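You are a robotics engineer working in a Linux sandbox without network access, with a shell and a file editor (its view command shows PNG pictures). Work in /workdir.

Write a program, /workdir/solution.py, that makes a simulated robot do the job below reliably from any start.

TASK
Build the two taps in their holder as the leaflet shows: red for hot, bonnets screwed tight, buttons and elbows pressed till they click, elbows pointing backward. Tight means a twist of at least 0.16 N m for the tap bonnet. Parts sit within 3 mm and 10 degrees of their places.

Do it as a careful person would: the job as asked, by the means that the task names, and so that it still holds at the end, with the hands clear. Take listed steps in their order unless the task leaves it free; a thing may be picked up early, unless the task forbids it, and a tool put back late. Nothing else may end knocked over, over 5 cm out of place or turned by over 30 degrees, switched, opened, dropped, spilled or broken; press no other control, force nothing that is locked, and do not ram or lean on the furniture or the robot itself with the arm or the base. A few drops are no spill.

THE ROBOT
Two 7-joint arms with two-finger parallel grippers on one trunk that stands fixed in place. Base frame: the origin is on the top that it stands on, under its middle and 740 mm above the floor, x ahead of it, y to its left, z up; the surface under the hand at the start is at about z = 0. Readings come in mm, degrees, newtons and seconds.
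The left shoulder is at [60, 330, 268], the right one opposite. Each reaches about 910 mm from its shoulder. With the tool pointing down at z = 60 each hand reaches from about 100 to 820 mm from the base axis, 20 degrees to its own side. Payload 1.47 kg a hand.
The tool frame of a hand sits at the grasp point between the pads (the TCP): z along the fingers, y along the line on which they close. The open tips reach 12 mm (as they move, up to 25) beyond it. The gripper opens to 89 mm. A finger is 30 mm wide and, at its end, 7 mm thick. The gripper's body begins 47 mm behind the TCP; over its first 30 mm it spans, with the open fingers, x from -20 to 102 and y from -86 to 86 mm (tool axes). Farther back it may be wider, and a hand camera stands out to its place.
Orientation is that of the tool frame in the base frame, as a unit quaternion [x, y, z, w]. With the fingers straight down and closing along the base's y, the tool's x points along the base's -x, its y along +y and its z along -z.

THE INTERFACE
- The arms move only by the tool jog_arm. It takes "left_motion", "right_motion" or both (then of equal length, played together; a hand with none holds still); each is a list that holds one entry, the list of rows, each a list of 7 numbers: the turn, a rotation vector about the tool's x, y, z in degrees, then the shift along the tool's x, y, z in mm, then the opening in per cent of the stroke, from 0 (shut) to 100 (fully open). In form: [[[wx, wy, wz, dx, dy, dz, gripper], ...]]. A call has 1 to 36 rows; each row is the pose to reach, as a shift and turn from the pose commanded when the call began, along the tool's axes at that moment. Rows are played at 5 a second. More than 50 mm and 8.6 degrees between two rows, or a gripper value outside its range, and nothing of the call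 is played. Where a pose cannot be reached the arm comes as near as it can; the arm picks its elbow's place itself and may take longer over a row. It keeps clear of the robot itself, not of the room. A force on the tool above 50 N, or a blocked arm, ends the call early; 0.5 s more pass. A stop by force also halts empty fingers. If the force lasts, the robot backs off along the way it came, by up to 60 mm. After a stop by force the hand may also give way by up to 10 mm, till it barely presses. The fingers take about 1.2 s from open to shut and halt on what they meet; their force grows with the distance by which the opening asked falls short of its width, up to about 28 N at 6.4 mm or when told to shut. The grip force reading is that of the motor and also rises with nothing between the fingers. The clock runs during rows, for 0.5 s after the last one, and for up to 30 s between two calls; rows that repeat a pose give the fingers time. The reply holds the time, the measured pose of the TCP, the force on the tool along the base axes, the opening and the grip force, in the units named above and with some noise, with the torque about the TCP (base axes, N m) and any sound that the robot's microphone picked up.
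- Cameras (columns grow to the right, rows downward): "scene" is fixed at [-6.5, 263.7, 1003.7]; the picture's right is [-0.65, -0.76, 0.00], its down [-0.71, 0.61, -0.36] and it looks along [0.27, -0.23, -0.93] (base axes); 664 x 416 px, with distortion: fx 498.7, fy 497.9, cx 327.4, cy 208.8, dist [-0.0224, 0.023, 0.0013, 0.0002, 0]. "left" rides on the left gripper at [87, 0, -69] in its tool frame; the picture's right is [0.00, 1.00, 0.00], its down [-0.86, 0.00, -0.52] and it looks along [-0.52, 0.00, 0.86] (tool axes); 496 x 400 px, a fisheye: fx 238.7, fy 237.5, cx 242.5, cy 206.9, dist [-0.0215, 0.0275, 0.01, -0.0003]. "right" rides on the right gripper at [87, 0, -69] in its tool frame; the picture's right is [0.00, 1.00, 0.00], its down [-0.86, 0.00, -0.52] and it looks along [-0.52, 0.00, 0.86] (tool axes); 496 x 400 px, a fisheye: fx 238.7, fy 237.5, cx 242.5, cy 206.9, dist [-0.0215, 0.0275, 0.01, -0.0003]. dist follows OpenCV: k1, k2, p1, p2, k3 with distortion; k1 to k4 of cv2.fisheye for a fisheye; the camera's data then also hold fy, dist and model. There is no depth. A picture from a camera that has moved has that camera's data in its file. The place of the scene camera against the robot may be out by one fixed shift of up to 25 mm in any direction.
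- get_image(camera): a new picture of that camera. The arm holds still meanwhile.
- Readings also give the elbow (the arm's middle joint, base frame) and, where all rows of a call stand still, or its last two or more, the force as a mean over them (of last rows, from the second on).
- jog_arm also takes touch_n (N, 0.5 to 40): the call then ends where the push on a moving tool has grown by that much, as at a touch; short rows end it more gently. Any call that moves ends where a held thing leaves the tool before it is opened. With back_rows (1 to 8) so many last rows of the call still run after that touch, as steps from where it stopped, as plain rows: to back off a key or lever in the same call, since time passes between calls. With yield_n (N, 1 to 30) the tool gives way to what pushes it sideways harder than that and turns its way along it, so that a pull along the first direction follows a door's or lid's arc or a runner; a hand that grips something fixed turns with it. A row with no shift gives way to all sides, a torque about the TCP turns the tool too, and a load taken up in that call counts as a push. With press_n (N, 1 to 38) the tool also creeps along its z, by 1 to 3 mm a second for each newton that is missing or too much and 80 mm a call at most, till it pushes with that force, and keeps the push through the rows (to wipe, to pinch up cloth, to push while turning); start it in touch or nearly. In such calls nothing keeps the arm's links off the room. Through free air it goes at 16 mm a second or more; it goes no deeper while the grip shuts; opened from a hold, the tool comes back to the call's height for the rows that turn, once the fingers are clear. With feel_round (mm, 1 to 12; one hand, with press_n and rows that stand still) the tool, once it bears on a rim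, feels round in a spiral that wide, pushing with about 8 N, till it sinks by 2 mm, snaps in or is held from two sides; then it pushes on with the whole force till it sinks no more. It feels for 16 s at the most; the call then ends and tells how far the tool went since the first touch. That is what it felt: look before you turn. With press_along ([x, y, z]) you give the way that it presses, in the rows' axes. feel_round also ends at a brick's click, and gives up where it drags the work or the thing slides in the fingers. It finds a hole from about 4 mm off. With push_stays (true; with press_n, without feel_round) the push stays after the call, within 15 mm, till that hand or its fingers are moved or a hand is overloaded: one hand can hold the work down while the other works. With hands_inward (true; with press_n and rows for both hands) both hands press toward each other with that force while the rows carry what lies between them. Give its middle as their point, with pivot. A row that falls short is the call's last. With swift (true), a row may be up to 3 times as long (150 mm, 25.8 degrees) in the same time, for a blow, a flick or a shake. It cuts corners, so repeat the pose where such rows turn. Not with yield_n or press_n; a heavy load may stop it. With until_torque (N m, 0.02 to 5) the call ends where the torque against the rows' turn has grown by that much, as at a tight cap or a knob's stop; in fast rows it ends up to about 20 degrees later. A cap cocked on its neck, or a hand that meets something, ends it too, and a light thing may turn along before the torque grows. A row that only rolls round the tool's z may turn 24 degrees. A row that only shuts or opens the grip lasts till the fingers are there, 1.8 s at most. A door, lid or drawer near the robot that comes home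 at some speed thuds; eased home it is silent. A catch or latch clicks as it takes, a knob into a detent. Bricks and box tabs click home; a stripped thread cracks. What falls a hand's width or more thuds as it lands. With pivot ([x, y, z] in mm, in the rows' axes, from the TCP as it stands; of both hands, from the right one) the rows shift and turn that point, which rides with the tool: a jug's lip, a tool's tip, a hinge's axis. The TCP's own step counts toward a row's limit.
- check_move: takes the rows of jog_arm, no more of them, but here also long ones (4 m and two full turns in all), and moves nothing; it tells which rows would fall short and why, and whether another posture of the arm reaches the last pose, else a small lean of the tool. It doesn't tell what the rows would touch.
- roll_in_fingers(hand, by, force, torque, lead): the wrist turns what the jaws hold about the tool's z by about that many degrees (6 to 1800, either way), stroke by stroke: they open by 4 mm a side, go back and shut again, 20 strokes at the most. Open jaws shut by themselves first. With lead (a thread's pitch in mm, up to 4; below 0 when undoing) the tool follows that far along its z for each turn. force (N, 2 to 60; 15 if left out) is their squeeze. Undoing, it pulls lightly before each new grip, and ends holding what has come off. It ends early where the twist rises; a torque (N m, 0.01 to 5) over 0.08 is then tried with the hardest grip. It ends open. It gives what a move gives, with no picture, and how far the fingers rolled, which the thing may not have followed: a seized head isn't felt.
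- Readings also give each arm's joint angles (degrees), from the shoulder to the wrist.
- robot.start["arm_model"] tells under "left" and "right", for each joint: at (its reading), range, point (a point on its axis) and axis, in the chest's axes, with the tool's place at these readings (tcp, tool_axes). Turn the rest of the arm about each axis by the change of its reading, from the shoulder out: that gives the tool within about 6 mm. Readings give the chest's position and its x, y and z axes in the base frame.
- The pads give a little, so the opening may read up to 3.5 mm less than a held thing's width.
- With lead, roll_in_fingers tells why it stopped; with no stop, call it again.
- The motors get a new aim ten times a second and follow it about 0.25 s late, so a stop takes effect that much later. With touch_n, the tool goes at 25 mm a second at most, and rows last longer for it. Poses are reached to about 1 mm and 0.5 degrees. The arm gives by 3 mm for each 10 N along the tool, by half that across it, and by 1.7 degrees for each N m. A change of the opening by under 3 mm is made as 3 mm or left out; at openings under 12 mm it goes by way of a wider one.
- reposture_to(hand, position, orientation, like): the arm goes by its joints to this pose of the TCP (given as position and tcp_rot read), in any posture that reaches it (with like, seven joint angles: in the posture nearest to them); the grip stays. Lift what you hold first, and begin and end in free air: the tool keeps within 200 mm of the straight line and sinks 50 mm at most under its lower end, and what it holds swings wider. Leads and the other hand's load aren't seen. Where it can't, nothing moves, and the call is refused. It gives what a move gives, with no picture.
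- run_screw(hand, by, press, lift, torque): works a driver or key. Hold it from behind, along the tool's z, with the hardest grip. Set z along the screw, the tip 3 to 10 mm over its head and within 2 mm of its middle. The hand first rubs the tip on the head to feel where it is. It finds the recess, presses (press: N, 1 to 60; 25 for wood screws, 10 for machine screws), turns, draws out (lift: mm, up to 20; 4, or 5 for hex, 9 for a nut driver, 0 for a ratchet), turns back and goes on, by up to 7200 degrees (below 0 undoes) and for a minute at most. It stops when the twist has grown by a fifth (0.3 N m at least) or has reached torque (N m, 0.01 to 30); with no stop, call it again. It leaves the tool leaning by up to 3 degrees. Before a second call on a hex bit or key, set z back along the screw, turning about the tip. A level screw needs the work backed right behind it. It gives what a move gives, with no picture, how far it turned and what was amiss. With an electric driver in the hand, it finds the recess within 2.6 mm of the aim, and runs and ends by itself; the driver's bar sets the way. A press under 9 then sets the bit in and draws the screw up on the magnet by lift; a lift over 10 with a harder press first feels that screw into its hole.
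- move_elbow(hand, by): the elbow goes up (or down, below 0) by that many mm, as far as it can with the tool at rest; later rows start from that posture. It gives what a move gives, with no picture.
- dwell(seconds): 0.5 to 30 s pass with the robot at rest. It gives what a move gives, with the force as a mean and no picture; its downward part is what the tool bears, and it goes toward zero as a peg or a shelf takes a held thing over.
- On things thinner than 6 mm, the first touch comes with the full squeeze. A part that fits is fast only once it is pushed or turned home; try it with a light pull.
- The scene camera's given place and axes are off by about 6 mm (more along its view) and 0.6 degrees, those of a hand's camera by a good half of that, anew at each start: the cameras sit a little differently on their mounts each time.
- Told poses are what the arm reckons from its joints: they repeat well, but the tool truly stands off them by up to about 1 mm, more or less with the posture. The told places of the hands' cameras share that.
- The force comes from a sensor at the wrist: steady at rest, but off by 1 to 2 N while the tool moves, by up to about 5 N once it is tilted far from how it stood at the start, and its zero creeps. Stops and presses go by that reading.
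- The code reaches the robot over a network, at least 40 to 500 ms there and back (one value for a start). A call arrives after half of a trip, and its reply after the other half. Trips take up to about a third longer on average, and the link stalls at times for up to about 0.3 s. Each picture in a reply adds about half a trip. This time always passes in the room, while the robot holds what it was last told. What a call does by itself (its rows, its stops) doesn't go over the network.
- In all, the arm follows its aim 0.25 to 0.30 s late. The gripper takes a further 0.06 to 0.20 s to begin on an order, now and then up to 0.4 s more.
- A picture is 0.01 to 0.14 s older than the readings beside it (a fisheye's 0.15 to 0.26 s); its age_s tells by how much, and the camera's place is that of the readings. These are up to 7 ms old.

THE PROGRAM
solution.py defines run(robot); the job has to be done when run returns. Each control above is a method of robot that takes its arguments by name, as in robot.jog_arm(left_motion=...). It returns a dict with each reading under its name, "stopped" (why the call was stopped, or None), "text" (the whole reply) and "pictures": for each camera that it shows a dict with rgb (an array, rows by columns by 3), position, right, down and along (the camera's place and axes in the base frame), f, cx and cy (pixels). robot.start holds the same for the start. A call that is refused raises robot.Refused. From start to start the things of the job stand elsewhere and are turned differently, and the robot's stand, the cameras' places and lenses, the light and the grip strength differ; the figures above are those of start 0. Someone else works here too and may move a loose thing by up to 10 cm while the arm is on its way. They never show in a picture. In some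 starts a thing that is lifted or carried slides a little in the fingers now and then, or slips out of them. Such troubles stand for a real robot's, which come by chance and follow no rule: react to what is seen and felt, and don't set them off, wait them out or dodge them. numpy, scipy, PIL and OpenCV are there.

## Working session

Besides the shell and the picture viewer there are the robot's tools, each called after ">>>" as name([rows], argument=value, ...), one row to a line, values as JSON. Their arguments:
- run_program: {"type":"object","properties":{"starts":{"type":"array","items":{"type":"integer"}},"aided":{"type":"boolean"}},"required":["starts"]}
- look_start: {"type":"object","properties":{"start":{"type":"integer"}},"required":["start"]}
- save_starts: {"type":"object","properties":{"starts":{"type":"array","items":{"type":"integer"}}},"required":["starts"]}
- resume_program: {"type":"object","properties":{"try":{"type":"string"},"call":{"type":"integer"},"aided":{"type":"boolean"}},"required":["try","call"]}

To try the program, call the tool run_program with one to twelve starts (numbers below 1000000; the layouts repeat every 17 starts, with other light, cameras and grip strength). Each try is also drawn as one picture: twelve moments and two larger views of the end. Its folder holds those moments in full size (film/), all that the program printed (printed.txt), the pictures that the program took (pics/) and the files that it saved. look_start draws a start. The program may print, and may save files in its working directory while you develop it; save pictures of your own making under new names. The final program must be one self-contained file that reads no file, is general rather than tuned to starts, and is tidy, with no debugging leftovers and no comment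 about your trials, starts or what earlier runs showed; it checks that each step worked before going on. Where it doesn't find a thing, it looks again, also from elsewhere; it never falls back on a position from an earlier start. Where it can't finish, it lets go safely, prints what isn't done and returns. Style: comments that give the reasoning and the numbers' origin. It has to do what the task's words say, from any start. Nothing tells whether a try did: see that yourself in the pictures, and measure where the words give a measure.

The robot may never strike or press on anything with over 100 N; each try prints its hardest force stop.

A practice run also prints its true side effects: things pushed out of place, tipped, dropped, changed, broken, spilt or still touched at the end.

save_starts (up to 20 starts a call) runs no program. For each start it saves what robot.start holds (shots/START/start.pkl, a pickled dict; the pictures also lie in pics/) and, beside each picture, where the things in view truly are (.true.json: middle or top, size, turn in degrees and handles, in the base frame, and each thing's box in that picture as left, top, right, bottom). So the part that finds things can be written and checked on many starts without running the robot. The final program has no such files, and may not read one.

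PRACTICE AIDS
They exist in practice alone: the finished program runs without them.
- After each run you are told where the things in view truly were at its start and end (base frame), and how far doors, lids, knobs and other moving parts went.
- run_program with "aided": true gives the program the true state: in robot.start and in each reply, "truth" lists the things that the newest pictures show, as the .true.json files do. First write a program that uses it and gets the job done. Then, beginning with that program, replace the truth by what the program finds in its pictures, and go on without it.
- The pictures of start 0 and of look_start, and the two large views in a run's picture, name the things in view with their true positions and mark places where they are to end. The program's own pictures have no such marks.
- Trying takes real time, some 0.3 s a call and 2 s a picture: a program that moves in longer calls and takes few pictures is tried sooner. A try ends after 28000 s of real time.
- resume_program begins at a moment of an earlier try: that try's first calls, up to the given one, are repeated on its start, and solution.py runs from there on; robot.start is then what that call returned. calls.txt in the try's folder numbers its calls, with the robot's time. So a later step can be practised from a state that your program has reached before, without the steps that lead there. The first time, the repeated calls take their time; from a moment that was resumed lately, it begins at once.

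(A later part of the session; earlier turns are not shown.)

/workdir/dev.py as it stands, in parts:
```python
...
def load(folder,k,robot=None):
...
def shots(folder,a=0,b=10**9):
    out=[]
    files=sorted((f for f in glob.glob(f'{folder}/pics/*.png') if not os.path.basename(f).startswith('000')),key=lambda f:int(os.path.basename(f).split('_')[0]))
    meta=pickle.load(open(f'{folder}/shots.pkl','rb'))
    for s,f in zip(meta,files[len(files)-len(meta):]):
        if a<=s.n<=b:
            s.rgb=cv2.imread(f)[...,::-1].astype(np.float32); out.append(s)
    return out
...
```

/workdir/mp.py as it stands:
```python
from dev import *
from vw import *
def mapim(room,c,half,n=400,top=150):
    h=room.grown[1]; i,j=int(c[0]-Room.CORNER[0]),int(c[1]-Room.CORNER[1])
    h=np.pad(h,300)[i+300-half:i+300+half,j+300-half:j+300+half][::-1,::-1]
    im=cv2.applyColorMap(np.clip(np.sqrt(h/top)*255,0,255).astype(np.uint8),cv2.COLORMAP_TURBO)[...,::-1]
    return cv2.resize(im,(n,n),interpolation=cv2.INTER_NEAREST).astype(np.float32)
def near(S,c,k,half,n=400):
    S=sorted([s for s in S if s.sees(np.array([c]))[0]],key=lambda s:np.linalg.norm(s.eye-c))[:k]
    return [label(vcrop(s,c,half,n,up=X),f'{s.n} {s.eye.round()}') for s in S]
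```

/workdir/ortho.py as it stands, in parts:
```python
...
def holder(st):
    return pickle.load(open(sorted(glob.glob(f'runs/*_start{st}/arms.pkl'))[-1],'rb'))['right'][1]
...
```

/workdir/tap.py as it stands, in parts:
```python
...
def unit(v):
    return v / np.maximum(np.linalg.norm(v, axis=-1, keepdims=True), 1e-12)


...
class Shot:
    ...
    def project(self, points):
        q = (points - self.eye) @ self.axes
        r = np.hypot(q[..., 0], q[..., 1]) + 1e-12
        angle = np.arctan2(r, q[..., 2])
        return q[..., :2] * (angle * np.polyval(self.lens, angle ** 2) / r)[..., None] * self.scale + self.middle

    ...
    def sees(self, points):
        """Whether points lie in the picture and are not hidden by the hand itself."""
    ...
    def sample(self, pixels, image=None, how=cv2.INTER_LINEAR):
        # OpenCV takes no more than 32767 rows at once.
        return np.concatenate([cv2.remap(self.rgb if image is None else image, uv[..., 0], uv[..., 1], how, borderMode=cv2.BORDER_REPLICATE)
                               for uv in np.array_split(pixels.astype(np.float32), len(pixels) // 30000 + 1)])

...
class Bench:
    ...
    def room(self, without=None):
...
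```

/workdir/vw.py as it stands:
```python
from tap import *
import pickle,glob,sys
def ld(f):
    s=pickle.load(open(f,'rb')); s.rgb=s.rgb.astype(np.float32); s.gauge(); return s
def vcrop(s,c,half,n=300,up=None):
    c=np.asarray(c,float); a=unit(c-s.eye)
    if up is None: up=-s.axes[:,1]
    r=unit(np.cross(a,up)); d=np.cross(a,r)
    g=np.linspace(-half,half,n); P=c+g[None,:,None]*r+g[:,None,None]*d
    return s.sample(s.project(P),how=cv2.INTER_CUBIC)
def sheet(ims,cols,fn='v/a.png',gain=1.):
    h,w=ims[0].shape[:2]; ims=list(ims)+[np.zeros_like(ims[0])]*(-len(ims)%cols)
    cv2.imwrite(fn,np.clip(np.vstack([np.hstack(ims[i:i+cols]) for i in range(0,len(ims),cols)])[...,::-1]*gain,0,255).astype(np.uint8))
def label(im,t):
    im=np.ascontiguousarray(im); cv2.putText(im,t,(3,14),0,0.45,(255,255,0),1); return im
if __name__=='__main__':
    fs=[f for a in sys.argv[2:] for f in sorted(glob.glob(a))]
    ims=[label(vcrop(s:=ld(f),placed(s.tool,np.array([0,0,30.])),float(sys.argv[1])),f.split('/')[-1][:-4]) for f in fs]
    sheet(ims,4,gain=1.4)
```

>>> run_program(starts=[318,323,329,331,332,333,334,335,336,337,338,339])

```text
start 318: the program ran to its end; ended at 2563 s after 1321 calls; force stops 0; side effects: none; picture: runs/040_start318/film.png
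truly, at the start (base frame, mm): tap block middle [324.0, -265.0, 28.0], turned -71.0 degrees; valve seal middle [362.0, 226.0, 12.0], turned -66.0 degrees; red plunger middle [164.0, 186.0, 23.0], turned -175.0 degrees; spring middle [372.0, 377.0, 7.0], turned -176.0 degrees; brass washer middle [325.0, 235.0, 16.0], turned -90.0 degrees; valve seal middle [183.0, 368.0, 6.0], turned 149.0 degrees; blue plunger middle [238.0, 363.0, 23.0], turned -78.0 degrees; spring middle [374.0, -125.0, 7.0], turned 74.0 degrees; brass washer middle [325.0, 175.0, 16.0], turned -90.0 degrees; tap bonnet middle [361.0, 41.0, 12.0], turned 127.0 degrees; red push button middle [126.0, 25.0, 7.0], turned -54.0 degrees; red hose elbow middle [330.0, -50.0, 11.0], turned 42.0 degrees; tap bonnet middle [454.0, -405.0, 12.0], turned -129.0 degrees; blue push button middle [34.0, 134.0, 7.0], turned 129.0 degrees; blue hose elbow middle [411.0, -84.0, 8.0], turned -159.0 degrees; tap leaflet middle [566.0, -62.0, 133.0], turned -85.0 degrees
truly, at the end (base frame, mm): tap block middle [270.0, -20.0, 38.0], turned -90.0 degrees; tap bonnet middle [248.0, -62.0, 68.0], turned 113.0 degrees; red push button middle [249.0, 21.0, 95.0], turned -39.0 degrees; red hose elbow middle [306.0, 21.0, 64.0], turned -90.0 degrees; tap bonnet middle [248.0, 22.0, 68.0], turned -61.0 degrees; blue push button middle [248.0, -62.0, 95.0], turned 99.0 degrees; blue hose elbow middle [306.0, -63.0, 64.0], turned -94.0 degrees; filter housing middle [313.0, 442.0, 58.0], turned -90.0 degrees; filter housing middle [218.0, 442.0, 58.0], turned -90.0 degrees; green cartridge middle [283.0, 532.0, 35.0], turned -90.0 degrees; white cartridge middle [208.0, 532.0, 35.0], turned -90.0 degrees; black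 cartridge middle [358.0, 532.0, 35.0], turned -90.0 degrees; filter housing middle [408.0, 442.0, 58.0], turned -90.0 degrees; flow knob middle [383.0, 597.0, 8.0], turned -90.0 degrees; check valve middle [383.0, 650.0, 9.0], turned -90.0 degrees; filter base middle [258.0, 760.0, 29.0], turned -90.0 degrees
The red tap's elbow: it slipped out of the fingers.
Both taps are built.

start 323: the program ran to its end; ended at 2173 s after 1250 calls; force stops 0; side effects: none; picture: runs/040_start323/film.png
truly, at the start (base frame, mm): tap block middle [203.0, -344.0, 28.0], turned 94.0 degrees; valve seal middle [216.0, 341.0, 12.0], turned 96.0 degrees; red plunger middle [99.0, 248.0, 6.0], turned -95.0 degrees; spring middle [286.0, 367.0, 13.0], turned 94.0 degrees; brass washer middle [275.0, 285.0, 16.0], turned -90.0 degrees; valve seal middle [275.0, -133.0, 6.0], turned 34.0 degrees; blue plunger middle [318.0, 146.0, 23.0], turned 180.0 degrees; spring middle [257.0, 195.0, 13.0], turned 178.0 degrees; brass washer middle [275.0, 225.0, 16.0], turned -90.0 degrees; tap bonnet middle [311.0, -78.0, 12.0], turned -127.0 degrees; red push button middle [171.0, 428.0, 7.0], turned -128.0 degrees; red hose elbow middle [29.0, -223.0, 8.0], turned 50.0 degrees; tap bonnet middle [305.0, 97.0, 12.0], turned -52.0 degrees; blue push button middle [94.0, 98.0, 7.0], turned -105.0 degrees; blue hose elbow middle [409.0, -289.0, 8.0], turned 11.0 degrees; tap leaflet middle [511.0, 26.0, 133.0], turned -87.0 degrees
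truly, at the end (base frame, mm): tap block middle [220.0, 30.0, 38.0], turned -90.0 degrees; tap bonnet middle [198.0, -12.0, 68.0], turned -109.0 degrees; red push button middle [198.0, 71.0, 95.0], turned 157.0 degrees; red hose elbow middle [256.0, 72.0, 64.0], turned -89.0 degrees; tap bonnet middle [198.0, 72.0, 68.0], turned -75.0 degrees; blue push button middle [198.0, -12.0, 95.0], turned -120.0 degrees; blue hose elbow middle [256.0, -13.0, 64.0], turned -91.0 degrees; filter housing middle [263.0, 492.0, 58.0], turned -90.0 degrees; filter housing middle [358.0, 492.0, 58.0], turned -90.0 degrees; filter housing middle [168.0, 492.0, 58.0], turned -90.0 degrees; black cartridge middle [308.0, 582.0, 35.0], turned -90.0 degrees; green cartridge middle [233.0, 582.0, 35.0], turned -90.0 degrees; white cartridge middle [158.0, 582.0, 35.0], turned -90.0 degrees; flow knob middle [333.0, 647.0, 8.0], turned -90.0 degrees; box of labels middle [533.0, 525.0, 28.0], turned -87.0 degrees; parts board middle [248.0, 285.0, 7.0], turned -90.0 degrees
The red tap's plunger: it slipped out of the fingers.
Both taps are built.

start 329: the program ran to its end; ended at 2447 s after 1358 calls; force stops 0; side effects: none; picture: runs/040_start329/film.png
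truly, at the start (base frame, mm): tap block middle [240.0, -308.0, 28.0], turned -150.0 degrees; valve seal middle [128.0, 168.0, 6.0], turned 108.0 degrees; red plunger middle [492.0, 304.0, 23.0], turned -44.0 degrees; spring middle [122.0, 134.0, 7.0], turned 103.0 degrees; brass washer middle [396.0, 176.0, 16.0], turned -89.0 degrees; valve seal middle [460.0, -113.0, 6.0], turned 103.0 degrees; blue plunger middle [242.0, 50.0, 23.0], turned -103.0 degrees; spring middle [109.0, 88.0, 7.0], turned 108.0 degrees; brass washer middle [397.0, 116.0, 16.0], turned -89.0 degrees; tap bonnet middle [289.0, -484.0, 12.0], turned -31.0 degrees; red push button middle [356.0, 87.0, 13.0], turned -12.0 degrees; red hose elbow middle [462.0, -226.0, 8.0], turned -92.0 degrees; tap bonnet middle [186.0, -67.0, 12.0], turned 74.0 degrees; blue push button middle [447.0, -21.0, 7.0], turned 90.0 degrees; blue hose elbow middle [362.0, -181.0, 8.0], turned -69.0 degrees; tap leaflet middle [620.0, -127.0, 133.0], turned -89.0 degrees
truly, at the end (base frame, mm): tap block middle [320.0, -70.0, 38.0], turned -90.0 degrees; tap bonnet middle [298.0, -28.0, 68.0], turned 61.0 degrees; red push button middle [298.0, -29.0, 95.0], turned -30.0 degrees; red hose elbow middle [356.0, -29.0, 64.0], turned -91.0 degrees; tap bonnet middle [298.0, -112.0, 68.0], turned 47.0 degrees; blue push button middle [298.0, -113.0, 95.0], turned 75.0 degrees; blue hose elbow middle [356.0, -112.0, 64.0], turned -89.0 degrees; white cartridge middle [258.0, 482.0, 35.0], turned -90.0 degrees; filter housing middle [268.0, 392.0, 58.0], turned -90.0 degrees; green cartridge middle [333.0, 482.0, 35.0], turned -90.0 degrees; filter housing middle [363.0, 392.0, 58.0], turned -90.0 degrees; black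 cartridge middle [408.0, 482.0, 35.0], turned -90.0 degrees; filter housing middle [458.0, 392.0, 58.0], turned -90.0 degrees; filter base middle [308.0, 710.0, 29.0], turned -90.0 degrees; flow knob middle [433.0, 547.0, 8.0], turned -90.0 degrees; check valve middle [433.0, 600.0, 9.0], turned -90.0 degrees
The blue tap's seal: it is no longer where it was seen.
Both taps are built.

start 331: the program ran to its end; ended at 1750 s after 1188 calls; force stops 0; side effects: none; picture: runs/040_start331/film.png
truly, at the start (base frame, mm): tap block middle [342.0, -110.0, 28.0], turned -165.0 degrees; valve seal middle [430.0, 26.0, 6.0], turned -160.0 degrees; red plunger middle [405.0, 428.0, 23.0], turned -152.0 degrees; spring middle [317.0, 207.0, 13.0], turned 58.0 degrees; brass washer middle [366.0, 278.0, 16.0], turned -92.0 degrees; valve seal middle [437.0, 291.0, 12.0], turned -66.0 degrees; blue plunger middle [197.0, 160.0, 23.0], turned 70.0 degrees; spring middle [337.0, 340.0, 13.0], turned -135.0 degrees; brass washer middle [365.0, 218.0, 16.0], turned -92.0 degrees; tap bonnet middle [249.0, -256.0, 12.0], turned 121.0 degrees; red push button middle [467.0, 95.0, 7.0], turned -20.0 degrees; red hose elbow middle [506.0, -258.0, 8.0], turned 70.0 degrees; tap bonnet middle [428.0, -238.0, 12.0], turned -103.0 degrees; blue push button middle [295.0, 388.0, 7.0], turned -90.0 degrees; blue hose elbow middle [338.0, -267.0, 8.0], turned -79.0 degrees; tap leaflet middle [613.0, 27.0, 133.0], turned -87.0 degrees
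truly, at the end (base frame, mm): tap block middle [320.0, 30.0, 38.0], turned -91.0 degrees; tap bonnet middle [298.0, -12.0, 68.0], turned 135.0 degrees; red push button middle [299.0, 72.0, 95.0], turned -35.0 degrees; red hose elbow middle [356.0, 71.0, 64.0], turned -89.0 degrees; tap bonnet middle [298.0, 72.0, 68.0], turned -56.0 degrees; blue push button middle [298.0, -12.0, 95.0], turned -91.0 degrees; blue hose elbow middle [356.0, -12.0, 64.0], turned -88.0 degrees; filter housing middle [268.0, 492.0, 58.0], turned -90.0 degrees; filter housing middle [363.0, 492.0, 58.0], turned -90.0 degrees; green cartridge middle [333.0, 582.0, 35.0], turned -90.0 degrees; filter housing middle [458.0, 492.0, 58.0], turned -90.0 degrees; black cartridge middle [408.0, 582.0, 35.0], turned -90.0 degrees; filter base middle [308.0, 810.0, 29.0], turned -90.0 degrees; parts board middle [339.0, 279.0, 7.0], turned -92.0 degrees
Both taps are built.

start 332: the program ran to its end; ended at 2203 s after 1217 calls; force stops 0; side effects: none; picture: runs/040_start332/film.png
truly, at the start (base frame, mm): tap block middle [193.0, -71.0, 28.0], turned -7.0 degrees; valve seal middle [421.0, 101.0, 6.0], turned 75.0 degrees; red plunger middle [210.0, 273.0, 23.0], turned 88.0 degrees; spring middle [73.0, 189.0, 7.0], turned 158.0 degrees; brass washer middle [375.0, 385.0, 16.0], turned -90.0 degrees; valve seal middle [399.0, 471.0, 12.0], turned -118.0 degrees; blue plunger middle [239.0, 192.0, 23.0], turned 96.0 degrees; spring middle [435.0, 145.0, 7.0], turned -98.0 degrees; brass washer middle [375.0, 325.0, 16.0], turned -90.0 degrees; tap bonnet middle [362.0, -99.0, 12.0], turned -15.0 degrees; red push button middle [442.0, 220.0, 7.0], turned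 -177.0 degrees; red hose elbow middle [385.0, -10.0, 8.0], turned -75.0 degrees; tap bonnet middle [213.0, -203.0, 12.0], turned 74.0 degrees; blue push button middle [487.0, 467.0, 7.0], turned 124.0 degrees; blue hose elbow middle [225.0, 87.0, 8.0], turned 31.0 degrees; tap leaflet middle [595.0, 98.0, 133.0], turned -88.0 degrees
truly, at the end (base frame, mm): tap block middle [320.0, 131.0, 38.0], turned -90.0 degrees; tap bonnet middle [298.0, 173.0, 68.0], turned 16.0 degrees; red push button middle [298.0, 173.0, 95.0], turned -163.0 degrees; red hose elbow middle [356.0, 173.0, 64.0], turned -87.0 degrees; tap bonnet middle [298.0, 89.0, 68.0], turned 103.0 degrees; blue push button middle [298.0, 89.0, 95.0], turned 64.0 degrees; blue hose elbow middle [356.0, 89.0, 64.0], turned -90.0 degrees; filter housing middle [268.0, 592.0, 58.0], turned -90.0 degrees; filter housing middle [363.0, 592.0, 58.0], turned -90.0 degrees; filter housing middle [458.0, 592.0, 58.0], turned -90.0 degrees; white cartridge middle [258.0, 682.0, 35.0], turned -90.0 degrees; green cartridge middle [333.0, 682.0, 35.0], turned -90.0 degrees; black cartridge middle [408.0, 682.0, 35.0], turned -90.0 degrees; parts board middle [348.0, 385.0, 7.0], turned -90.0 degrees; flow knob middle [433.0, 747.0, 8.0], turned -90.0 degrees
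Both taps are built.

start 333: the program ran to its end; ended at 2395 s after 1350 calls; force stops 0; side effects: none; picture: runs/040_start333/film.png
truly, at the start (base frame, mm): tap block middle [274.0, -363.0, 28.0], turned -36.0 degrees; valve seal middle [224.0, 245.0, 12.0], turned -134.0 degrees; red plunger middle [485.0, 144.0, 23.0], turned -95.0 degrees; spring middle [120.0, 100.0, 7.0], turned -64.0 degrees; brass washer middle [325.0, 285.0, 16.0], turned -90.0 degrees; valve seal middle [177.0, 372.0, 9.0], turned -88.0 degrees; blue plunger middle [592.0, 217.0, 23.0], turned -61.0 degrees; spring middle [343.0, 99.0, 7.0], turned 87.0 degrees; brass washer middle [325.0, 225.0, 16.0], turned -90.0 degrees; tap bonnet middle [169.0, 68.0, 12.0], turned -58.0 degrees; red push button middle [92.0, 425.0, 7.0], turned -30.0 degrees; red hose elbow middle [316.0, -130.0, 8.0], turned -67.0 degrees; tap bonnet middle [113.0, -19.0, 12.0], turned 26.0 degrees; blue push button middle [29.0, 85.0, 7.0], turned -25.0 degrees; blue hose elbow middle [233.0, -198.0, 8.0], turned -157.0 degrees; parts board middle [298.0, 285.0, 7.0], turned -90.0 degrees
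truly, at the end (base frame, mm): tap block middle [270.0, 29.0, 38.0], turned -90.0 degrees; tap bonnet middle [248.0, 72.0, 68.0], turned -75.0 degrees; red push button middle [248.0, 71.0, 95.0], turned -168.0 degrees; red hose elbow middle [306.0, 71.0, 64.0], turned -89.0 degrees; tap bonnet middle [248.0, -12.0, 68.0], turned 12.0 degrees; blue push button middle [248.0, -12.0, 95.0], turned -71.0 degrees; blue hose elbow middle [306.0, -12.0, 64.0], turned -86.0 degrees; filter housing middle [313.0, 492.0, 58.0], turned -90.0 degrees; filter housing middle [218.0, 492.0, 58.0], turned -90.0 degrees; green cartridge middle [283.0, 582.0, 35.0], turned -90.0 degrees; filter housing middle [408.0, 492.0, 58.0], turned -90.0 degrees; black cartridge middle [358.0, 582.0, 35.0], turned -90.0 degrees; flow knob middle [383.0, 647.0, 8.0], turned -90.0 degrees; check valve middle [383.0, 700.0, 9.0], turned -90.0 degrees; filter base middle [258.0, 810.0, 29.0], turned -90.0 degrees; parts board middle [298.0, 285.0, 7.0], turned -90.0 degrees
The blue tap's seal: it slipped out of the fingers.
Both taps are built.

start 334: the program ran to its end; ended at 1887 s after 1320 calls; force stops 0; side effects: none; picture: runs/040_start334/film.png
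truly, at the start (base frame, mm): tap block middle [288.0, -307.0, 28.0], turned 96.0 degrees; valve seal middle [265.0, 163.0, 6.0], turned 71.0 degrees; red plunger middle [560.0, 348.0, 23.0], turned -152.0 degrees; spring middle [408.0, 84.0, 7.0], turned 102.0 degrees; brass washer middle [325.0, 301.0, 16.0], turned -96.0 degrees; valve seal middle [251.0, 342.0, 12.0], turned -9.0 degrees; blue plunger middle [545.0, 271.0, 23.0], turned 48.0 degrees; spring middle [380.0, 315.0, 13.0], turned -94.0 degrees; brass washer middle [319.0, 241.0, 16.0], turned -96.0 degrees; tap bonnet middle [183.0, 60.0, 12.0], turned 157.0 degrees; red push button middle [188.0, 362.0, 11.0], turned 123.0 degrees; red hose elbow middle [302.0, -126.0, 8.0], turned 127.0 degrees; tap bonnet middle [430.0, -48.0, 12.0], turned -11.0 degrees; blue push button middle [227.0, 247.0, 13.0], turned -64.0 degrees; blue hose elbow middle [168.0, -92.0, 8.0], turned -123.0 degrees; tap leaflet middle [587.0, 26.0, 133.0], turned -93.0 degrees
truly, at the end (base frame, mm): tap block middle [320.0, 30.0, 38.0], turned -90.0 degrees; tap bonnet middle [298.0, 72.0, 68.0], turned 172.0 degrees; red push button middle [299.0, 72.0, 95.0], turned 79.0 degrees; red hose elbow middle [356.0, 71.0, 64.0], turned -90.0 degrees; tap bonnet middle [297.0, -12.0, 68.0], turned 6.0 degrees; blue push button middle [298.0, -12.0, 95.0], turned -80.0 degrees; blue hose elbow middle [355.0, -13.0, 64.0], turned -91.0 degrees; filter housing middle [268.0, 492.0, 58.0], turned -90.0 degrees; filter housing middle [363.0, 492.0, 58.0], turned -90.0 degrees; white cartridge middle [258.0, 582.0, 35.0], turned -90.0 degrees; green cartridge middle [333.0, 582.0, 35.0], turned -90.0 degrees; filter housing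 middle [458.0, 492.0, 58.0], turned -90.0 degrees; black cartridge middle [408.0, 582.0, 35.0], turned -90.0 degrees; flow knob middle [433.0, 647.0, 8.0], turned -90.0 degrees; check valve middle [433.0, 700.0, 9.0], turned -90.0 degrees; parts board middle [298.0, 304.0, 7.0], turned -96.0 degrees
The blue tap's spring: it is no longer where it was seen.
The blue tap's elbow: it slipped out of the fingers.
Both taps are built.

start 335: the program ran to its end; ended at 2366 s after 1393 calls; force stops 0; side effects: none; picture: runs/040_start335/film.png
truly, at the start (base frame, mm): tap block middle [324.0, -265.0, 28.0], turned -71.0 degrees; valve seal middle [362.0, 226.0, 12.0], turned -66.0 degrees; red plunger middle [164.0, 186.0, 23.0], turned -175.0 degrees; spring middle [372.0, 377.0, 7.0], turned -176.0 degrees; brass washer middle [325.0, 235.0, 16.0], turned -90.0 degrees; valve seal middle [183.0, 368.0, 6.0], turned 149.0 degrees; blue plunger middle [238.0, 363.0, 23.0], turned -78.0 degrees; spring middle [374.0, -125.0, 7.0], turned 74.0 degrees; brass washer middle [325.0, 175.0, 16.0], turned -90.0 degrees; tap bonnet middle [361.0, 41.0, 12.0], turned 127.0 degrees; red push button middle [126.0, 25.0, 7.0], turned -54.0 degrees; red hose elbow middle [330.0, -50.0, 11.0], turned 42.0 degrees; tap bonnet middle [454.0, -405.0, 12.0], turned -129.0 degrees; blue push button middle [34.0, 134.0, 7.0], turned 129.0 degrees; blue hose elbow middle [411.0, -84.0, 8.0], turned -159.0 degrees; tap leaflet middle [566.0, -62.0, 133.0], turned -85.0 degrees
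truly, at the end (base frame, mm): tap block middle [270.0, -20.0, 38.0], turned -90.0 degrees; tap bonnet middle [248.0, 22.0, 68.0], turned 102.0 degrees; red push button middle [248.0, 21.0, 95.0], turned -39.0 degrees; red hose elbow middle [306.0, 21.0, 64.0], turned -89.0 degrees; tap bonnet middle [248.0, -62.0, 68.0], turned -57.0 degrees; blue push button middle [248.0, -62.0, 95.0], turned 83.0 degrees; blue hose elbow middle [306.0, -63.0, 64.0], turned -89.0 degrees; filter housing middle [313.0, 442.0, 58.0], turned -90.0 degrees; filter housing middle [218.0, 442.0, 58.0], turned -90.0 degrees; green cartridge middle [283.0, 532.0, 35.0], turned -90.0 degrees; white cartridge middle [208.0, 532.0, 35.0], turned -90.0 degrees; black cartridge middle [358.0, 532.0, 35.0], turned -90.0 degrees; filter housing middle [408.0, 442.0, 58.0], turned -90.0 degrees; flow knob middle [383.0, 597.0, 8.0], turned -90.0 degrees; check valve middle [383.0, 650.0, 9.0], turned -90.0 degrees; filter base middle [258.0, 760.0, 29.0], turned -90.0 degrees
The blue tap's seal: it slipped out of the fingers.
The red tap's elbow: it slipped out of the fingers.
Both taps are built.

start 336: the program ran to its end; ended at 1663 s after 1026 calls; force stops 0; side effects: none; picture: runs/040_start336/film.png
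truly, at the start (base frame, mm): tap block middle [118.0, -195.0, 28.0], turned 20.0 degrees; valve seal middle [172.0, -27.0, 6.0], turned 17.0 degrees; red plunger middle [94.0, 225.0, 23.0], turned -4.0 degrees; spring middle [303.0, 134.0, 13.0], turned -153.0 degrees; brass washer middle [375.0, 185.0, 16.0], turned -90.0 degrees; valve seal middle [497.0, 159.0, 6.0], turned 80.0 degrees; blue plunger middle [423.0, -59.0, 23.0], turned 129.0 degrees; spring middle [149.0, 25.0, 7.0], turned -122.0 degrees; brass washer middle [375.0, 125.0, 16.0], turned -90.0 degrees; tap bonnet middle [413.0, -181.0, 12.0], turned 78.0 degrees; red push button middle [199.0, 205.0, 7.0], turned 101.0 degrees; red hose elbow middle [531.0, -435.0, 8.0], turned 93.0 degrees; tap bonnet middle [217.0, -434.0, 12.0], turned 43.0 degrees; blue push button middle [365.0, 63.0, 7.0], turned 119.0 degrees; blue hose elbow middle [447.0, -301.0, 8.0], turned 179.0 degrees; tap leaflet middle [621.0, -80.0, 133.0], turned -89.0 degrees
truly, at the end (base frame, mm): tap block middle [320.0, -70.0, 38.0], turned -90.0 degrees; tap bonnet middle [298.0, -28.0, 68.0], turned 106.0 degrees; red push button middle [298.0, -29.0, 95.0], turned 101.0 degrees; red hose elbow middle [628.0, -467.0, 9.0], turned -174.0 degrees; tap bonnet middle [298.0, -112.0, 68.0], turned 119.0 degrees; blue push button middle [298.0, -113.0, 95.0], turned 105.0 degrees; blue hose elbow middle [447.0, -301.0, 8.0], turned 179.0 degrees; white cartridge middle [258.0, 482.0, 35.0], turned -90.0 degrees; filter housing middle [268.0, 392.0, 58.0], turned -90.0 degrees; green cartridge middle [333.0, 482.0, 35.0], turned -90.0 degrees; filter housing middle [363.0, 392.0, 58.0], turned -90.0 degrees; black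 cartridge middle [408.0, 482.0, 35.0], turned -90.0 degrees; filter housing middle [458.0, 392.0, 58.0], turned -90.0 degrees; filter base middle [308.0, 710.0, 29.0], turned -90.0 degrees; flow knob middle [433.0, 547.0, 8.0], turned -90.0 degrees; check valve middle [433.0, 600.0, 9.0], turned -90.0 degrees
The red tap's elbow: it slipped out of the fingers.
The red tap's elbow: no way was found to take it to its place.
The red tap's elbow: no way was found to take it to its place.
The red tap's elbow: no way was found to take it to its place.
The red tap's elbow: no way was found to take it to its place.
The red tap's elbow: no way was found to take it to its place.
Stopped: the red tap's elbow could not be fitted. Not done: elbow (red), elbow (blue)

start 337: the program ran to its end; ended at 1907 s after 1154 calls; force stops 0; side effects: none; picture: runs/040_start337/film.png
truly, at the start (base frame, mm): tap block middle [194.0, -370.0, 28.0], turned 90.0 degrees; valve seal middle [235.0, -72.0, 6.0], turned -75.0 degrees; red plunger middle [468.0, -110.0, 23.0], turned 138.0 degrees; spring middle [336.0, 256.0, 13.0], turned 108.0 degrees; brass washer middle [375.0, 185.0, 16.0], turned -90.0 degrees; valve seal middle [215.0, -163.0, 6.0], turned 100.0 degrees; blue plunger middle [273.0, 320.0, 23.0], turned -42.0 degrees; spring middle [299.0, -228.0, 7.0], turned 58.0 degrees; brass washer middle [375.0, 125.0, 16.0], turned -90.0 degrees; tap bonnet middle [173.0, -249.0, 12.0], turned 28.0 degrees; red push button middle [337.0, 75.0, 7.0], turned 111.0 degrees; red hose elbow middle [378.0, -463.0, 8.0], turned 160.0 degrees; tap bonnet middle [154.0, -51.0, 12.0], turned 131.0 degrees; blue push button middle [162.0, 107.0, 7.0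], turned -42.0 degrees; blue hose elbow middle [389.0, -133.0, 8.0], turned 175.0 degrees; parts board middle [348.0, 185.0, 7.0], turned -90.0 degrees
truly, at the end (base frame, mm): tap block middle [320.0, -70.0, 38.0], turned -90.0 degrees; blue plunger middle [298.0, -112.0, 73.0], turned -74.0 degrees; tap bonnet middle [298.0, -112.0, 68.0], turned 44.0 degrees; red push button middle [299.0, -29.0, 95.0], turned 92.0 degrees; red hose elbow middle [356.0, -29.0, 64.0], turned -90.0 degrees; tap bonnet middle [298.0, -28.0, 68.0], turned 115.0 degrees; blue push button middle [299.0, -112.0, 95.0], turned -73.0 degrees; blue hose elbow middle [356.0, -113.0, 64.0], turned -90.0 degrees; white cartridge middle [258.0, 482.0, 35.0], turned -90.0 degrees; filter housing middle [268.0, 392.0, 58.0], turned -90.0 degrees; green cartridge middle [333.0, 482.0, 35.0], turned -90.0 degrees; filter housing middle [363.0, 392.0, 58.0], turned -90.0 degrees; black cartridge middle [408.0, 482.0, 35.0], turned -90.0 degrees; filter housing middle [458.0, 392.0, 58.0], turned -90.0 degrees; filter base middle [308.0, 710.0, 29.0], turned -90.0 degrees; flow knob middle [433.0, 547.0, 8.0], turned -90.0 degrees
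Both taps are built.

start 338: the program ran to its end; ended at 2186 s after 1228 calls; force stops 0; side effects: none; picture: runs/040_start338/film.png
truly, at the start (base frame, mm): tap block middle [144.0, -625.0, 28.0], turned -62.0 degrees; valve seal middle [165.0, -31.0, 6.0], turned 137.0 degrees; red plunger middle [346.0, 132.0, 23.0], turned -46.0 degrees; spring middle [561.0, 75.0, 7.0], turned -45.0 degrees; brass washer middle [375.0, -15.0, 16.0], turned -90.0 degrees; blue plunger middle [424.0, -246.0, 23.0], turned -86.0 degrees; spring middle [489.0, 120.0, 7.0], turned -66.0 degrees; brass washer middle [375.0, -75.0, 16.0], turned -90.0 degrees; tap bonnet middle [462.0, -580.0, 12.0], turned -13.0 degrees; red push button middle [544.0, 32.0, 7.0], turned 155.0 degrees; red hose elbow middle [177.0, -425.0, 8.0], turned -176.0 degrees; tap bonnet middle [454.0, -424.0, 12.0], turned 70.0 degrees; blue push button middle [166.0, 20.0, 7.0], turned 99.0 degrees; blue hose elbow middle [410.0, -311.0, 8.0], turned -130.0 degrees; parts board middle [348.0, -15.0, 7.0], turned -90.0 degrees; box of gloves middle [633.0, 15.0, 28.0], turned -89.0 degrees
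truly, at the end (base frame, mm): tap block middle [320.0, -270.0, 38.0], turned -90.0 degrees; tap bonnet middle [298.0, -228.0, 68.0], turned 46.0 degrees; red push button middle [298.0, -228.0, 95.0], turned 155.0 degrees; red hose elbow middle [356.0, -228.0, 64.0], turned -90.0 degrees; tap bonnet middle [298.0, -312.0, 68.0], turned 86.0 degrees; blue push button middle [297.0, -312.0, 95.0], turned 108.0 degrees; blue hose elbow middle [356.0, -312.0, 64.0], turned -88.0 degrees; filter base middle [308.0, 510.0, 29.0], turned -90.0 degrees; white cartridge middle [258.0, 282.0, 35.0], turned -90.0 degrees; green cartridge middle [333.0, 282.0, 35.0], turned -90.0 degrees; flow knob middle [433.0, 347.0, 8.0], turned -90.0 degrees; black cartridge middle [408.0, 282.0, 35.0], turned -90.0 degrees; filter housing middle [268.0, 192.0, 58.0], turned -90.0 degrees; filter housing middle [363.0, 192.0, 58.0], turned -90.0 degrees
The blue tap's button: it is no longer where it was seen.
Both taps are built.

start 339: the program ran to its end; ended at 2042 s after 1227 calls; force stops 0; side effects: none; picture: runs/040_start339/film.png
truly, at the start (base frame, mm): tap block middle [284.0, -207.0, 28.0], turned -1.0 degrees; valve seal middle [225.0, 333.0, 6.0], turned 171.0 degrees; red plunger middle [160.0, 28.0, 23.0], turned 118.0 degrees; spring middle [443.0, 331.0, 7.0], turned 0.0 degrees; brass washer middle [375.0, 185.0, 16.0], turned -90.0 degrees; valve seal middle [175.0, -73.0, 6.0], turned -90.0 degrees; blue plunger middle [184.0, -32.0, 23.0], turned -109.0 degrees; spring middle [153.0, 228.0, 7.0], turned -130.0 degrees; brass washer middle [375.0, 125.0, 16.0], turned -90.0 degrees; tap bonnet middle [447.0, -226.0, 12.0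], turned -137.0 degrees; red push button middle [462.0, 70.0, 7.0], turned -148.0 degrees; red hose elbow middle [230.0, -299.0, 8.0], turned 25.0 degrees; tap bonnet middle [423.0, -118.0, 12.0], turned 66.0 degrees; blue push button middle [514.0, 327.0, 7.0], turned -45.0 degrees; blue hose elbow middle [386.0, -314.0, 8.0], turned 179.0 degrees; parts board middle [348.0, 185.0, 7.0], turned -90.0 degrees
truly, at the end (base frame, mm): tap block middle [320.0, -70.0, 38.0], turned -90.0 degrees; tap bonnet middle [298.0, -112.0, 68.0], turned -109.0 degrees; red push button middle [299.0, -29.0, 95.0], turned -167.0 degrees; red hose elbow middle [356.0, -29.0, 64.0], turned -90.0 degrees; tap bonnet middle [298.0, -28.0, 68.0], turned 81.0 degrees; blue push button middle [298.0, -113.0, 95.0], turned -105.0 degrees; blue hose elbow middle [356.0, -112.0, 64.0], turned -89.0 degrees; white cartridge middle [258.0, 482.0, 35.0], turned -90.0 degrees; filter housing middle [268.0, 392.0, 58.0], turned -90.0 degrees; green cartridge middle [333.0, 482.0, 35.0], turned -90.0 degrees; filter housing middle [363.0, 392.0, 58.0], turned -90.0 degrees; black cartridge middle [408.0, 482.0, 35.0], turned -90.0 degrees; filter housing middle [458.0, 392.0, 58.0], turned -90.0 degrees; filter base middle [308.0, 710.0, 29.0], turned -90.0 degrees; flow knob middle [433.0, 547.0, 8.0], turned -90.0 degrees; check valve middle [433.0, 600.0, 9.0], turned -90.0 degrees
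Both taps are built.
```

```bash
cd /workdir; for s in 318 333 334 335 336; do echo "--- $s"; grep -B3 -A4 "left the tool" runs/040_start$s/log.txt | grep -v TROUBLE | cut -c1-170; done
```

```text
--- 318
1003 ==== 13 elbow red t1982 cpu87
1020  inspect left elbow [333.8 -47.1  10.1] score 0.73 moved [ 1.   0.1 -0. ] 
1030  picked left lean 0 w 4.1 width 42.1 grip at [-6.  -9.5 17. ]
1034    * jog_arm stopped in row 5 (left hand): the held thing left the tool; the comman  [0.4, 1.2, 0.5]
1035  let go at [  40.  -183.7   51.6] F [0.8 0.9 0.6] w 0.0
1059  search [ 288.2 -203.7   51.4] [('spring', array([566., 449.,   5.])), ('elbow', array([ 341., -169.,   10.])), ('elbow', array([415., -84.,  10.]))]
1073  inspect right elbow [ 341.4 -169.1   10.1] score 0.65 moved [ 0.2 -0.1 -0.6] 
--- 333
 268 ==== 2 seal blue t396 cpu33
 287  inspect left seal [177.8 371.4   9. ] score 0.70 moved [-0.5 -0.8 -0.4] 
 295  picked left lean -30 w 4.1 width 16.8 grip at [11.4  0.  21.5]
 302    * reposture_to stopped (left hand): the held thing left the tool; the commanded pose   [0.5, -0.1, -0.5]
 303  let go at [127.1 198.6  66.4] F [ 0.5 -0.1 -0.3] w 0.0
 325  search [375.8 227.6  66.5] [('elbow', array([ 315., -125.,   10.])), ('button', array([29., 85.,  7.])), ('elbow', array([ 239., -196.,   10.])), ('plunger', array(
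 340  inspect left seal [357.9 218.8  15. ] score 0.68 moved [ 0.5  0.4 -0.5] 
--- 334
1134 ==== 14 elbow blue t1666 cpu106
1150  inspect left elbow [170.9 -86.8  10.1] score 0.69 moved [-0.2 -0.6 -0.6] 
1159  picked left lean 60 w 4.1 width 20.4 grip at [-12.1   0.   20.1]
1164    * jog_arm stopped in row 1 (left hand): the held thing left the tool; the comman  [2.0, 0.8, -1.0]
1165  let go at [-35.7 -94.1  54.9] F [ 2.5  0.6 -0.6] w 0.0
1189  search [261.7 -64.1  54.8] [('elbow', array([205., -93.,  10.]))]
1203  inspect right elbow [205.1 -92.6  10.1] score 0.75 moved [ 0.3  0.1 -0.2] 
--- 335
 288  inspect left seal [181.9 366.7   6. ] score 0.71 moved [ 0.5 -0.4 -3.5] 
 304  inspect right seal [182.4 366.3   2.5] score 0.59 moved [0.7 1.9 3.5] 
 316  picked left lean 40 w 2.7 width 16.8 grip at [-8.8 -0.  25.7]
 317    * jog_arm stopped in row 5 (left hand): the held thing left the tool; the comman  [-0.4, -0.5, 0.5]
 318  let go at [-64.5 388.4  59.4] F [-0.2 -0.4  0.5] w 0.0
 342  search [182.9 367.8  59.8] [('button', array([126.,  25.,   7.])), ('elbow', array([335., -48.,  10.])), ('button', array([ 34., 133.,   7.])), ('elbow', array([416
 347 REFUSED reposture_to it found no way there; nothing moved
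--
1081 ==== 13 elbow red t1894 cpu226
1098  inspect left elbow [334.9 -48.4  10.1] score 0.63 moved [-0.5  0.8 -0.3] 
1108  picked left lean 0 w 3.7 width 42.0 grip at [-6.3 -9.3 16. ]
1116    * jog_arm stopped in row 2 (left hand): the held thing left the tool; the comman  [-0.4, 0.0, 0.6]
1117  let go at [  -0.7 -247.3   23.5] F [-0.6 -0.2  0.8] w 0.0
1141  search [ 247.5 -267.8   23.9] [('elbow', array([ 253., -286.,   10.])), ('elbow', array([415., -84.,  10.]))]
1157  inspect left elbow [ 252.9 -286.4   10.1] score 0.73 moved [ 1.3 -0.4 -0.2] 
--- 336
 900 ==== 13 elbow red t1418 cpu64
 917  inspect right elbow [ 530.2 -440.7   10.1] score 0.77 moved [ 0.5  0.4 -0.5] 
 926  picked right lean 40 w 3.8 width 20.8 grip at [-8.8  0.  20.6]
 929    * jog_arm stopped in row 5 (right hand): the held thing left the tool; the comma  [0.2, 0.5, 0.7]
 930  let go at [ 311.  -332.1  100.6] F [0.2 0.6 0.7] w 0.0
 953  search [ 608.7 -402.6  100.5] [('elbow', array([ 622., -468.,   10.])), ('elbow', array([ 453., -302.,   10.]))]
 969  inspect right elbow [ 622.2 -468.1   10.1] score 0.69 moved [ 0.5 -0.7 -0.5] 
```

```bash
cd /workdir && cat diag.py; tail -22 runs/040_start336/log.txt | cut -c1-200
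```

```text
from mp import *
def diag(job,part,seat,leans=range(-90,91,10),spare=14,top=12):
    b=job.bench; room,whole=b.room(without=part),b.room()
    ways=grips(part,seat,room,leans,spare)+([] if seat is not None else outer_grips(part,room,spare))
    print(len(ways),'grips'); rows=[]
    for g in ways:
        T=g.pick[None]; w=g.open
        m=room.elbowroom(placed(T,hand_points(w)),4)[0]
        c=whole.elbowroom(placed(standing_off(T),np.r_[finger_points(w),hand_points(w)]),2)[0]
        if m<1: continue
        for arm in job.arms:
            best=None
            for sw in (0,25,-25,50,-50):
                P=np.concatenate([T,standing_off(T),pose(p=50*Z)@standing_off(T)])
                q,ex=arm.inverse(P,sw)
                if ex.all():
                    r=(min(arm.gap(P,q,room).min()-12,(arm.play(q).min()-4)*2.5),sw,arm.gap(P,q,room).round(),arm.play(q).round(),q[0].round())
                    best=r if best is None or r[0]>best[0] else best
            if best: rows.append((min(best[0],m),arm.side,'yaw',round(heading(T[0,:3,1])-90),'lean',lean(T[0]),'w',round(g.worth,1),'hand',m,c,*best[1:]))
    for r in sorted(rows,key=lambda r:-r[0])[:top]: print(*r[1:])
    print(len(rows),'rows')
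 887    * jog_arm  snap [-1.1, 1.4, 10.4]
 888  press [True] [-0.2 -0.1  0. ]
 900  look button block [-0.4  0.   9.8] [-0.1  0.1  0.3] part [ -0.  -42.3  87.3] rot [1.  0.2 0.3] score 0.80  stem 
 900 ==== 13 elbow red t1418 cpu64
 917  inspect right elbow [ 530.2 -440.7   10.1] score 0.77 moved [ 0.5  0.4 -0.5] 
 926  picked right lean 40 w 3.8 width 20.8 grip at [-8.8  0.  20.6]
 929    * jog_arm stopped in row 5 (right hand): the held thing left the tool; the comma  [0.2, 0.5, 0.7]
 929 TROUBLE in move it slipped out of the fingers
 930  let go at [ 311.  -332.1  100.6] F [0.2 0.6 0.7] w 0.0
 953  search [ 608.7 -402.6  100.5] [('elbow', array([ 622., -468.,   10.])), ('elbow', array([ 453., -302.,   10.]))]
 969  inspect right elbow [ 622.2 -468.1   10.1] score 0.69 moved [ 0.5 -0.7 -0.5] 
 969 TROUBLE in find no way was found to take it to its place
 983  inspect right elbow [ 622.7 -468.8    9.6] score 0.69 moved [ 0.1 -0.   0.1] 
 983 TROUBLE in find no way was found to take it to its place
 997  inspect right elbow [ 622.8 -468.8    9.7] score 0.70 moved [ 0.2  0.  -0. ] 
 997 TROUBLE in find no way was found to take it to its place
1011  inspect right elbow [ 623.  -468.8    9.6] score 0.68 moved [ 0.  -0.  -0.3] 
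1011 TROUBLE in find no way was found to take it to its place
1025  inspect right elbow [ 623.  -468.8    9.3] score 0.70 moved [-0.2  0.1  0.2] 
1025 TROUBLE in find no way was found to take it to its place
1025 TROUBLE in fit the red tap's elbow could not be fitted
1026 END t1663 cpu160
```

```bash
cd /workdir && cat src/55_clutter.py && cat > t336.py <<'EOF'
from diag import *
n,job=load('runs/040_start336',13); b=job.bench
S=shots('runs/040_start336',930,970)
c=np.array([622.,-468,10])
ims=[mapim(b.room(),(560,-380),300,400)]+near(S,c,5,200,400)
sheet(ims,3,gain=1.3)
EOF
python3 t336.py
```

```text
# ---------------------------------------------------------------- what else stands on the bench

def clutter_in(shots):
    """Points on the edges of whatever stands higher than 35 mm.

    Each picture is cast on one level after another. An edge lies on the level where the other
    pictures show an edge of the same direction at the same place.
    """
    cell, corner, size = 2.5, np.array([-150, -900]), (720, 360)
    levels = np.arange(0, 181, 4.0)
    focal, half = 110, 140
    square = np.stack(np.meshgrid(*[np.arange(-half, half + 1.0)] * 2, indexing="ij"), -1) / focal
    views = []
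    for shot in shots:
        # The picture as a plain camera that looks straight down would give it, rows along x, columns along y.
        points = shot.eye + 300 * np.dstack([square, -np.ones(square.shape[:2])])
        light = shot.sample(shot.project(points), cv2.GaussianBlur(shot.light(), (0, 0), 1.2))
        slope = np.dstack(np.gradient(light))
        seen = ndimage.binary_erosion(shot.sees(points), iterations=3)
        slope *= seen[..., None] / np.sqrt(np.sum(slope ** 2, 2, keepdims=True) + 0.03 ** 2)
        views.append((shot.eye, np.dstack([slope, np.sum(slope ** 2, 2), seen]).astype(np.float32)))
    agreement = []
    for z in levels:
        total = np.zeros((*size[::-1], 4), np.float32)
        for eye, view in views:
            if eye[2] > z + 40:
                zoom = (eye[2] - z) / focal / cell
                x, y = (eye[:2] - corner) / cell - zoom * half
                total += cv2.warpAffine(view, np.array([[zoom, 0, y], [0, zoom, x]]), size)
        count = total[..., 3]
        # The mean product of two pictures' slopes; few pictures count for less.
        pairs = (np.sum(total[..., :2] ** 2, 2) - total[..., 2]) / (count * (count - 1) + 6)
        agreement.append(cv2.GaussianBlur(pairs, (0, 0), 1.0))
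    agreement, found = np.array(agreement), []
    for index, (eye, view) in enumerate(views):
        rays = eye[:2] + square[view[..., 2] > 0.5][:, None] * (eye[2] - levels)[:, None]
        i, j = np.moveaxis(np.rint((rays - corner) / cell).astype(int), -1, 0)
        along = agreement[np.arange(len(levels)), i.clip(0, size[1] - 1), j.clip(0, size[0] - 1)]
        best, row = along.argmax(1), np.arange(len(along))
        rival = np.where(np.abs(levels - levels[best, None]) > 20, along, 0).max(1)
        sure = (along[row, best] > np.maximum(0.12, 1.5 * rival)) & (levels[best] > 35) & (i[row, best] < size[1])
        found.append(np.c_[rays[row, best], levels[best], np.full(len(row), index)][sure])
    found = np.concatenate(found)
    # A point stands only where at least three pictures put it.
    voxels = np.unique(np.c_[np.rint(found[:, :3] / 8), found[:, 3]], axis=0)[:, :3]
    voxels, votes = np.unique(voxels, axis=0, return_counts=True)
    return voxels[votes >= 3] * 8


def leaflet_in(points):
    """The leaflet, a sheet 420 mm wide and 265 high that leans back by 35 degrees, as points on top of it.

    Only its lower part is in view. Also tells which of the points belong to it.
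    """
    slope, best = np.tan(np.radians(55)), (0, None, None)
    for yaw in range(-20, 21):
        local = points @ turn(Z, yaw)
        # Cast along the slope on to the bench, the sheet's points gather on its lower edge.
        votes = np.histogram2d(local[:, 0] - local[:, 2] / slope, local[:, 1], (np.arange(300, 702, 2), np.arange(-900, 905, 5)))[0]
        votes = ndimage.gaussian_filter(ndimage.uniform_filter(votes, (3, 82)), 1.5)
        i, j = np.unravel_index(votes.argmax(), votes.shape)
        best = max(best, (votes.max(), yaw, (301 + 2 * i, 5 * j - 900, 0)), key=lambda entry: entry[0])
    if best[1] is None:
        raise Trouble("the leaflet was not found")
    T = pose(turn(Z, best[1])) @ pose(p=best[2])
    x, y, z = placed(np.linalg.inv(T), points).T
    T = T @ pose(p=np.percentile(y[(np.abs(x - z / slope) < 8) & (np.abs(y) < 245)], (1, 99)).mean() * Y)
    ramp, local = box((-6, -215, 0), (300, 215, 0), 1.5), placed(np.linalg.inv(T), points)
    return (placed(T, ramp + np.minimum(slope * (ramp[:, :1] + 8), 275) * Z),
            (local[:, 0] > -15) & (np.abs(local[:, 1]) < 235))


def filled(points):
    """Points on top of the solid things whose edges were found; a stray point with few neighbours is left out."""
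    points = points[spatial.KDTree(points).query_ball_point(points, 17, return_length=True) > 3]
    if not len(points):
        return np.zeros((0, 3))
    low = points.min(0) * (1, 1, 0) - (60, 60, 0)
    cells = ((points - low)[:, :2] / 4).astype(int)
    heights = np.zeros(cells.max(0) + 16, np.float32)
    np.maximum.at(heights, tuple(cells.T), points[:, 2].astype(np.float32) + 4)
    # A lid shows only by its rim, so whatever a disc of 70 mm cannot enter is filled in.
    heights = cv2.morphologyEx(cv2.dilate(heights, np.ones((2, 2))), cv2.MORPH_CLOSE, cv2.getStructuringElement(cv2.MORPH_ELLIPSE, (17, 17)))
    heights = np.kron(heights, np.ones((2, 2)))
    return np.c_[np.argwhere(heights) * 2 - 3, heights[heights > 0]] + low
```

View /workdir/v/a.png

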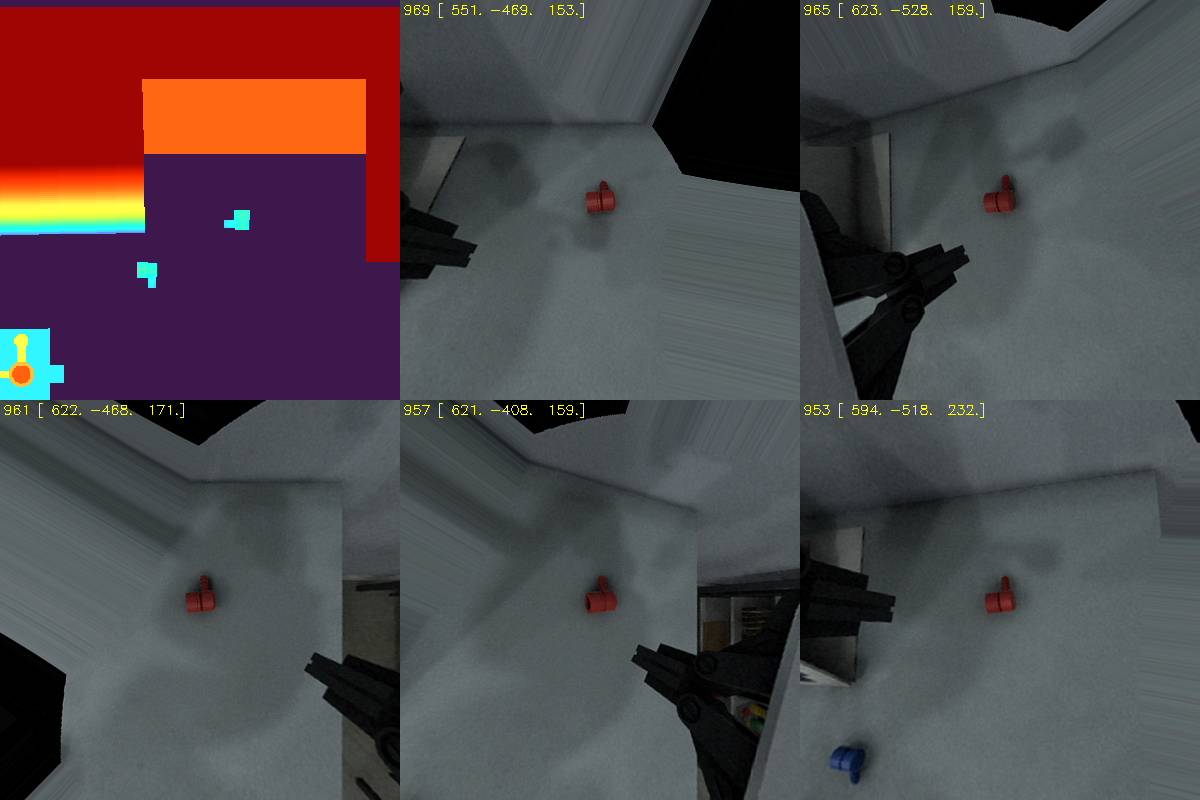

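```bash
cd /workdir && cat > far.py <<'EOF'
from dev import *
from vw import *
ims=[]
for s in [323,205,206,207,208,209,329,211,331,332,333,334,335,336,337,338,339]:
    run=f'runs/{"040" if s>300 else "037"}_start{s}'
    n,job=load(run,0); H=job.bench.holder[:3,3]; S=shots(run,0,n)
    xs,ys=np.arange(180,470,3.),np.arange(-600,640,3.)
    grid=np.stack(np.meshgrid(xs,ys,[0],indexing='ij'),-1)[:,:,0]+H*(1,1,0)
    tot=np.zeros(grid.shape,np.float32); W=np.zeros(grid.shape[:2],np.float32)
    for sh in S:
        w=(sh.sees(grid)*np.clip(unit(sh.eye-grid)[...,2]-0.3,0,1)).astype(np.float32)**8
        tot+=w[...,None]*sh.sample(sh.project(grid)); W+=w
    im=tot/(W[...,None]+1e-20); im*=130/np.median(im)
    ims.append(label(im[::-1,::-1].astype(np.float32),f'{s%17} {H[:2].round()}'))
sheet(ims,3)
EOF
python3 far.py
```

```text
(no output)
```

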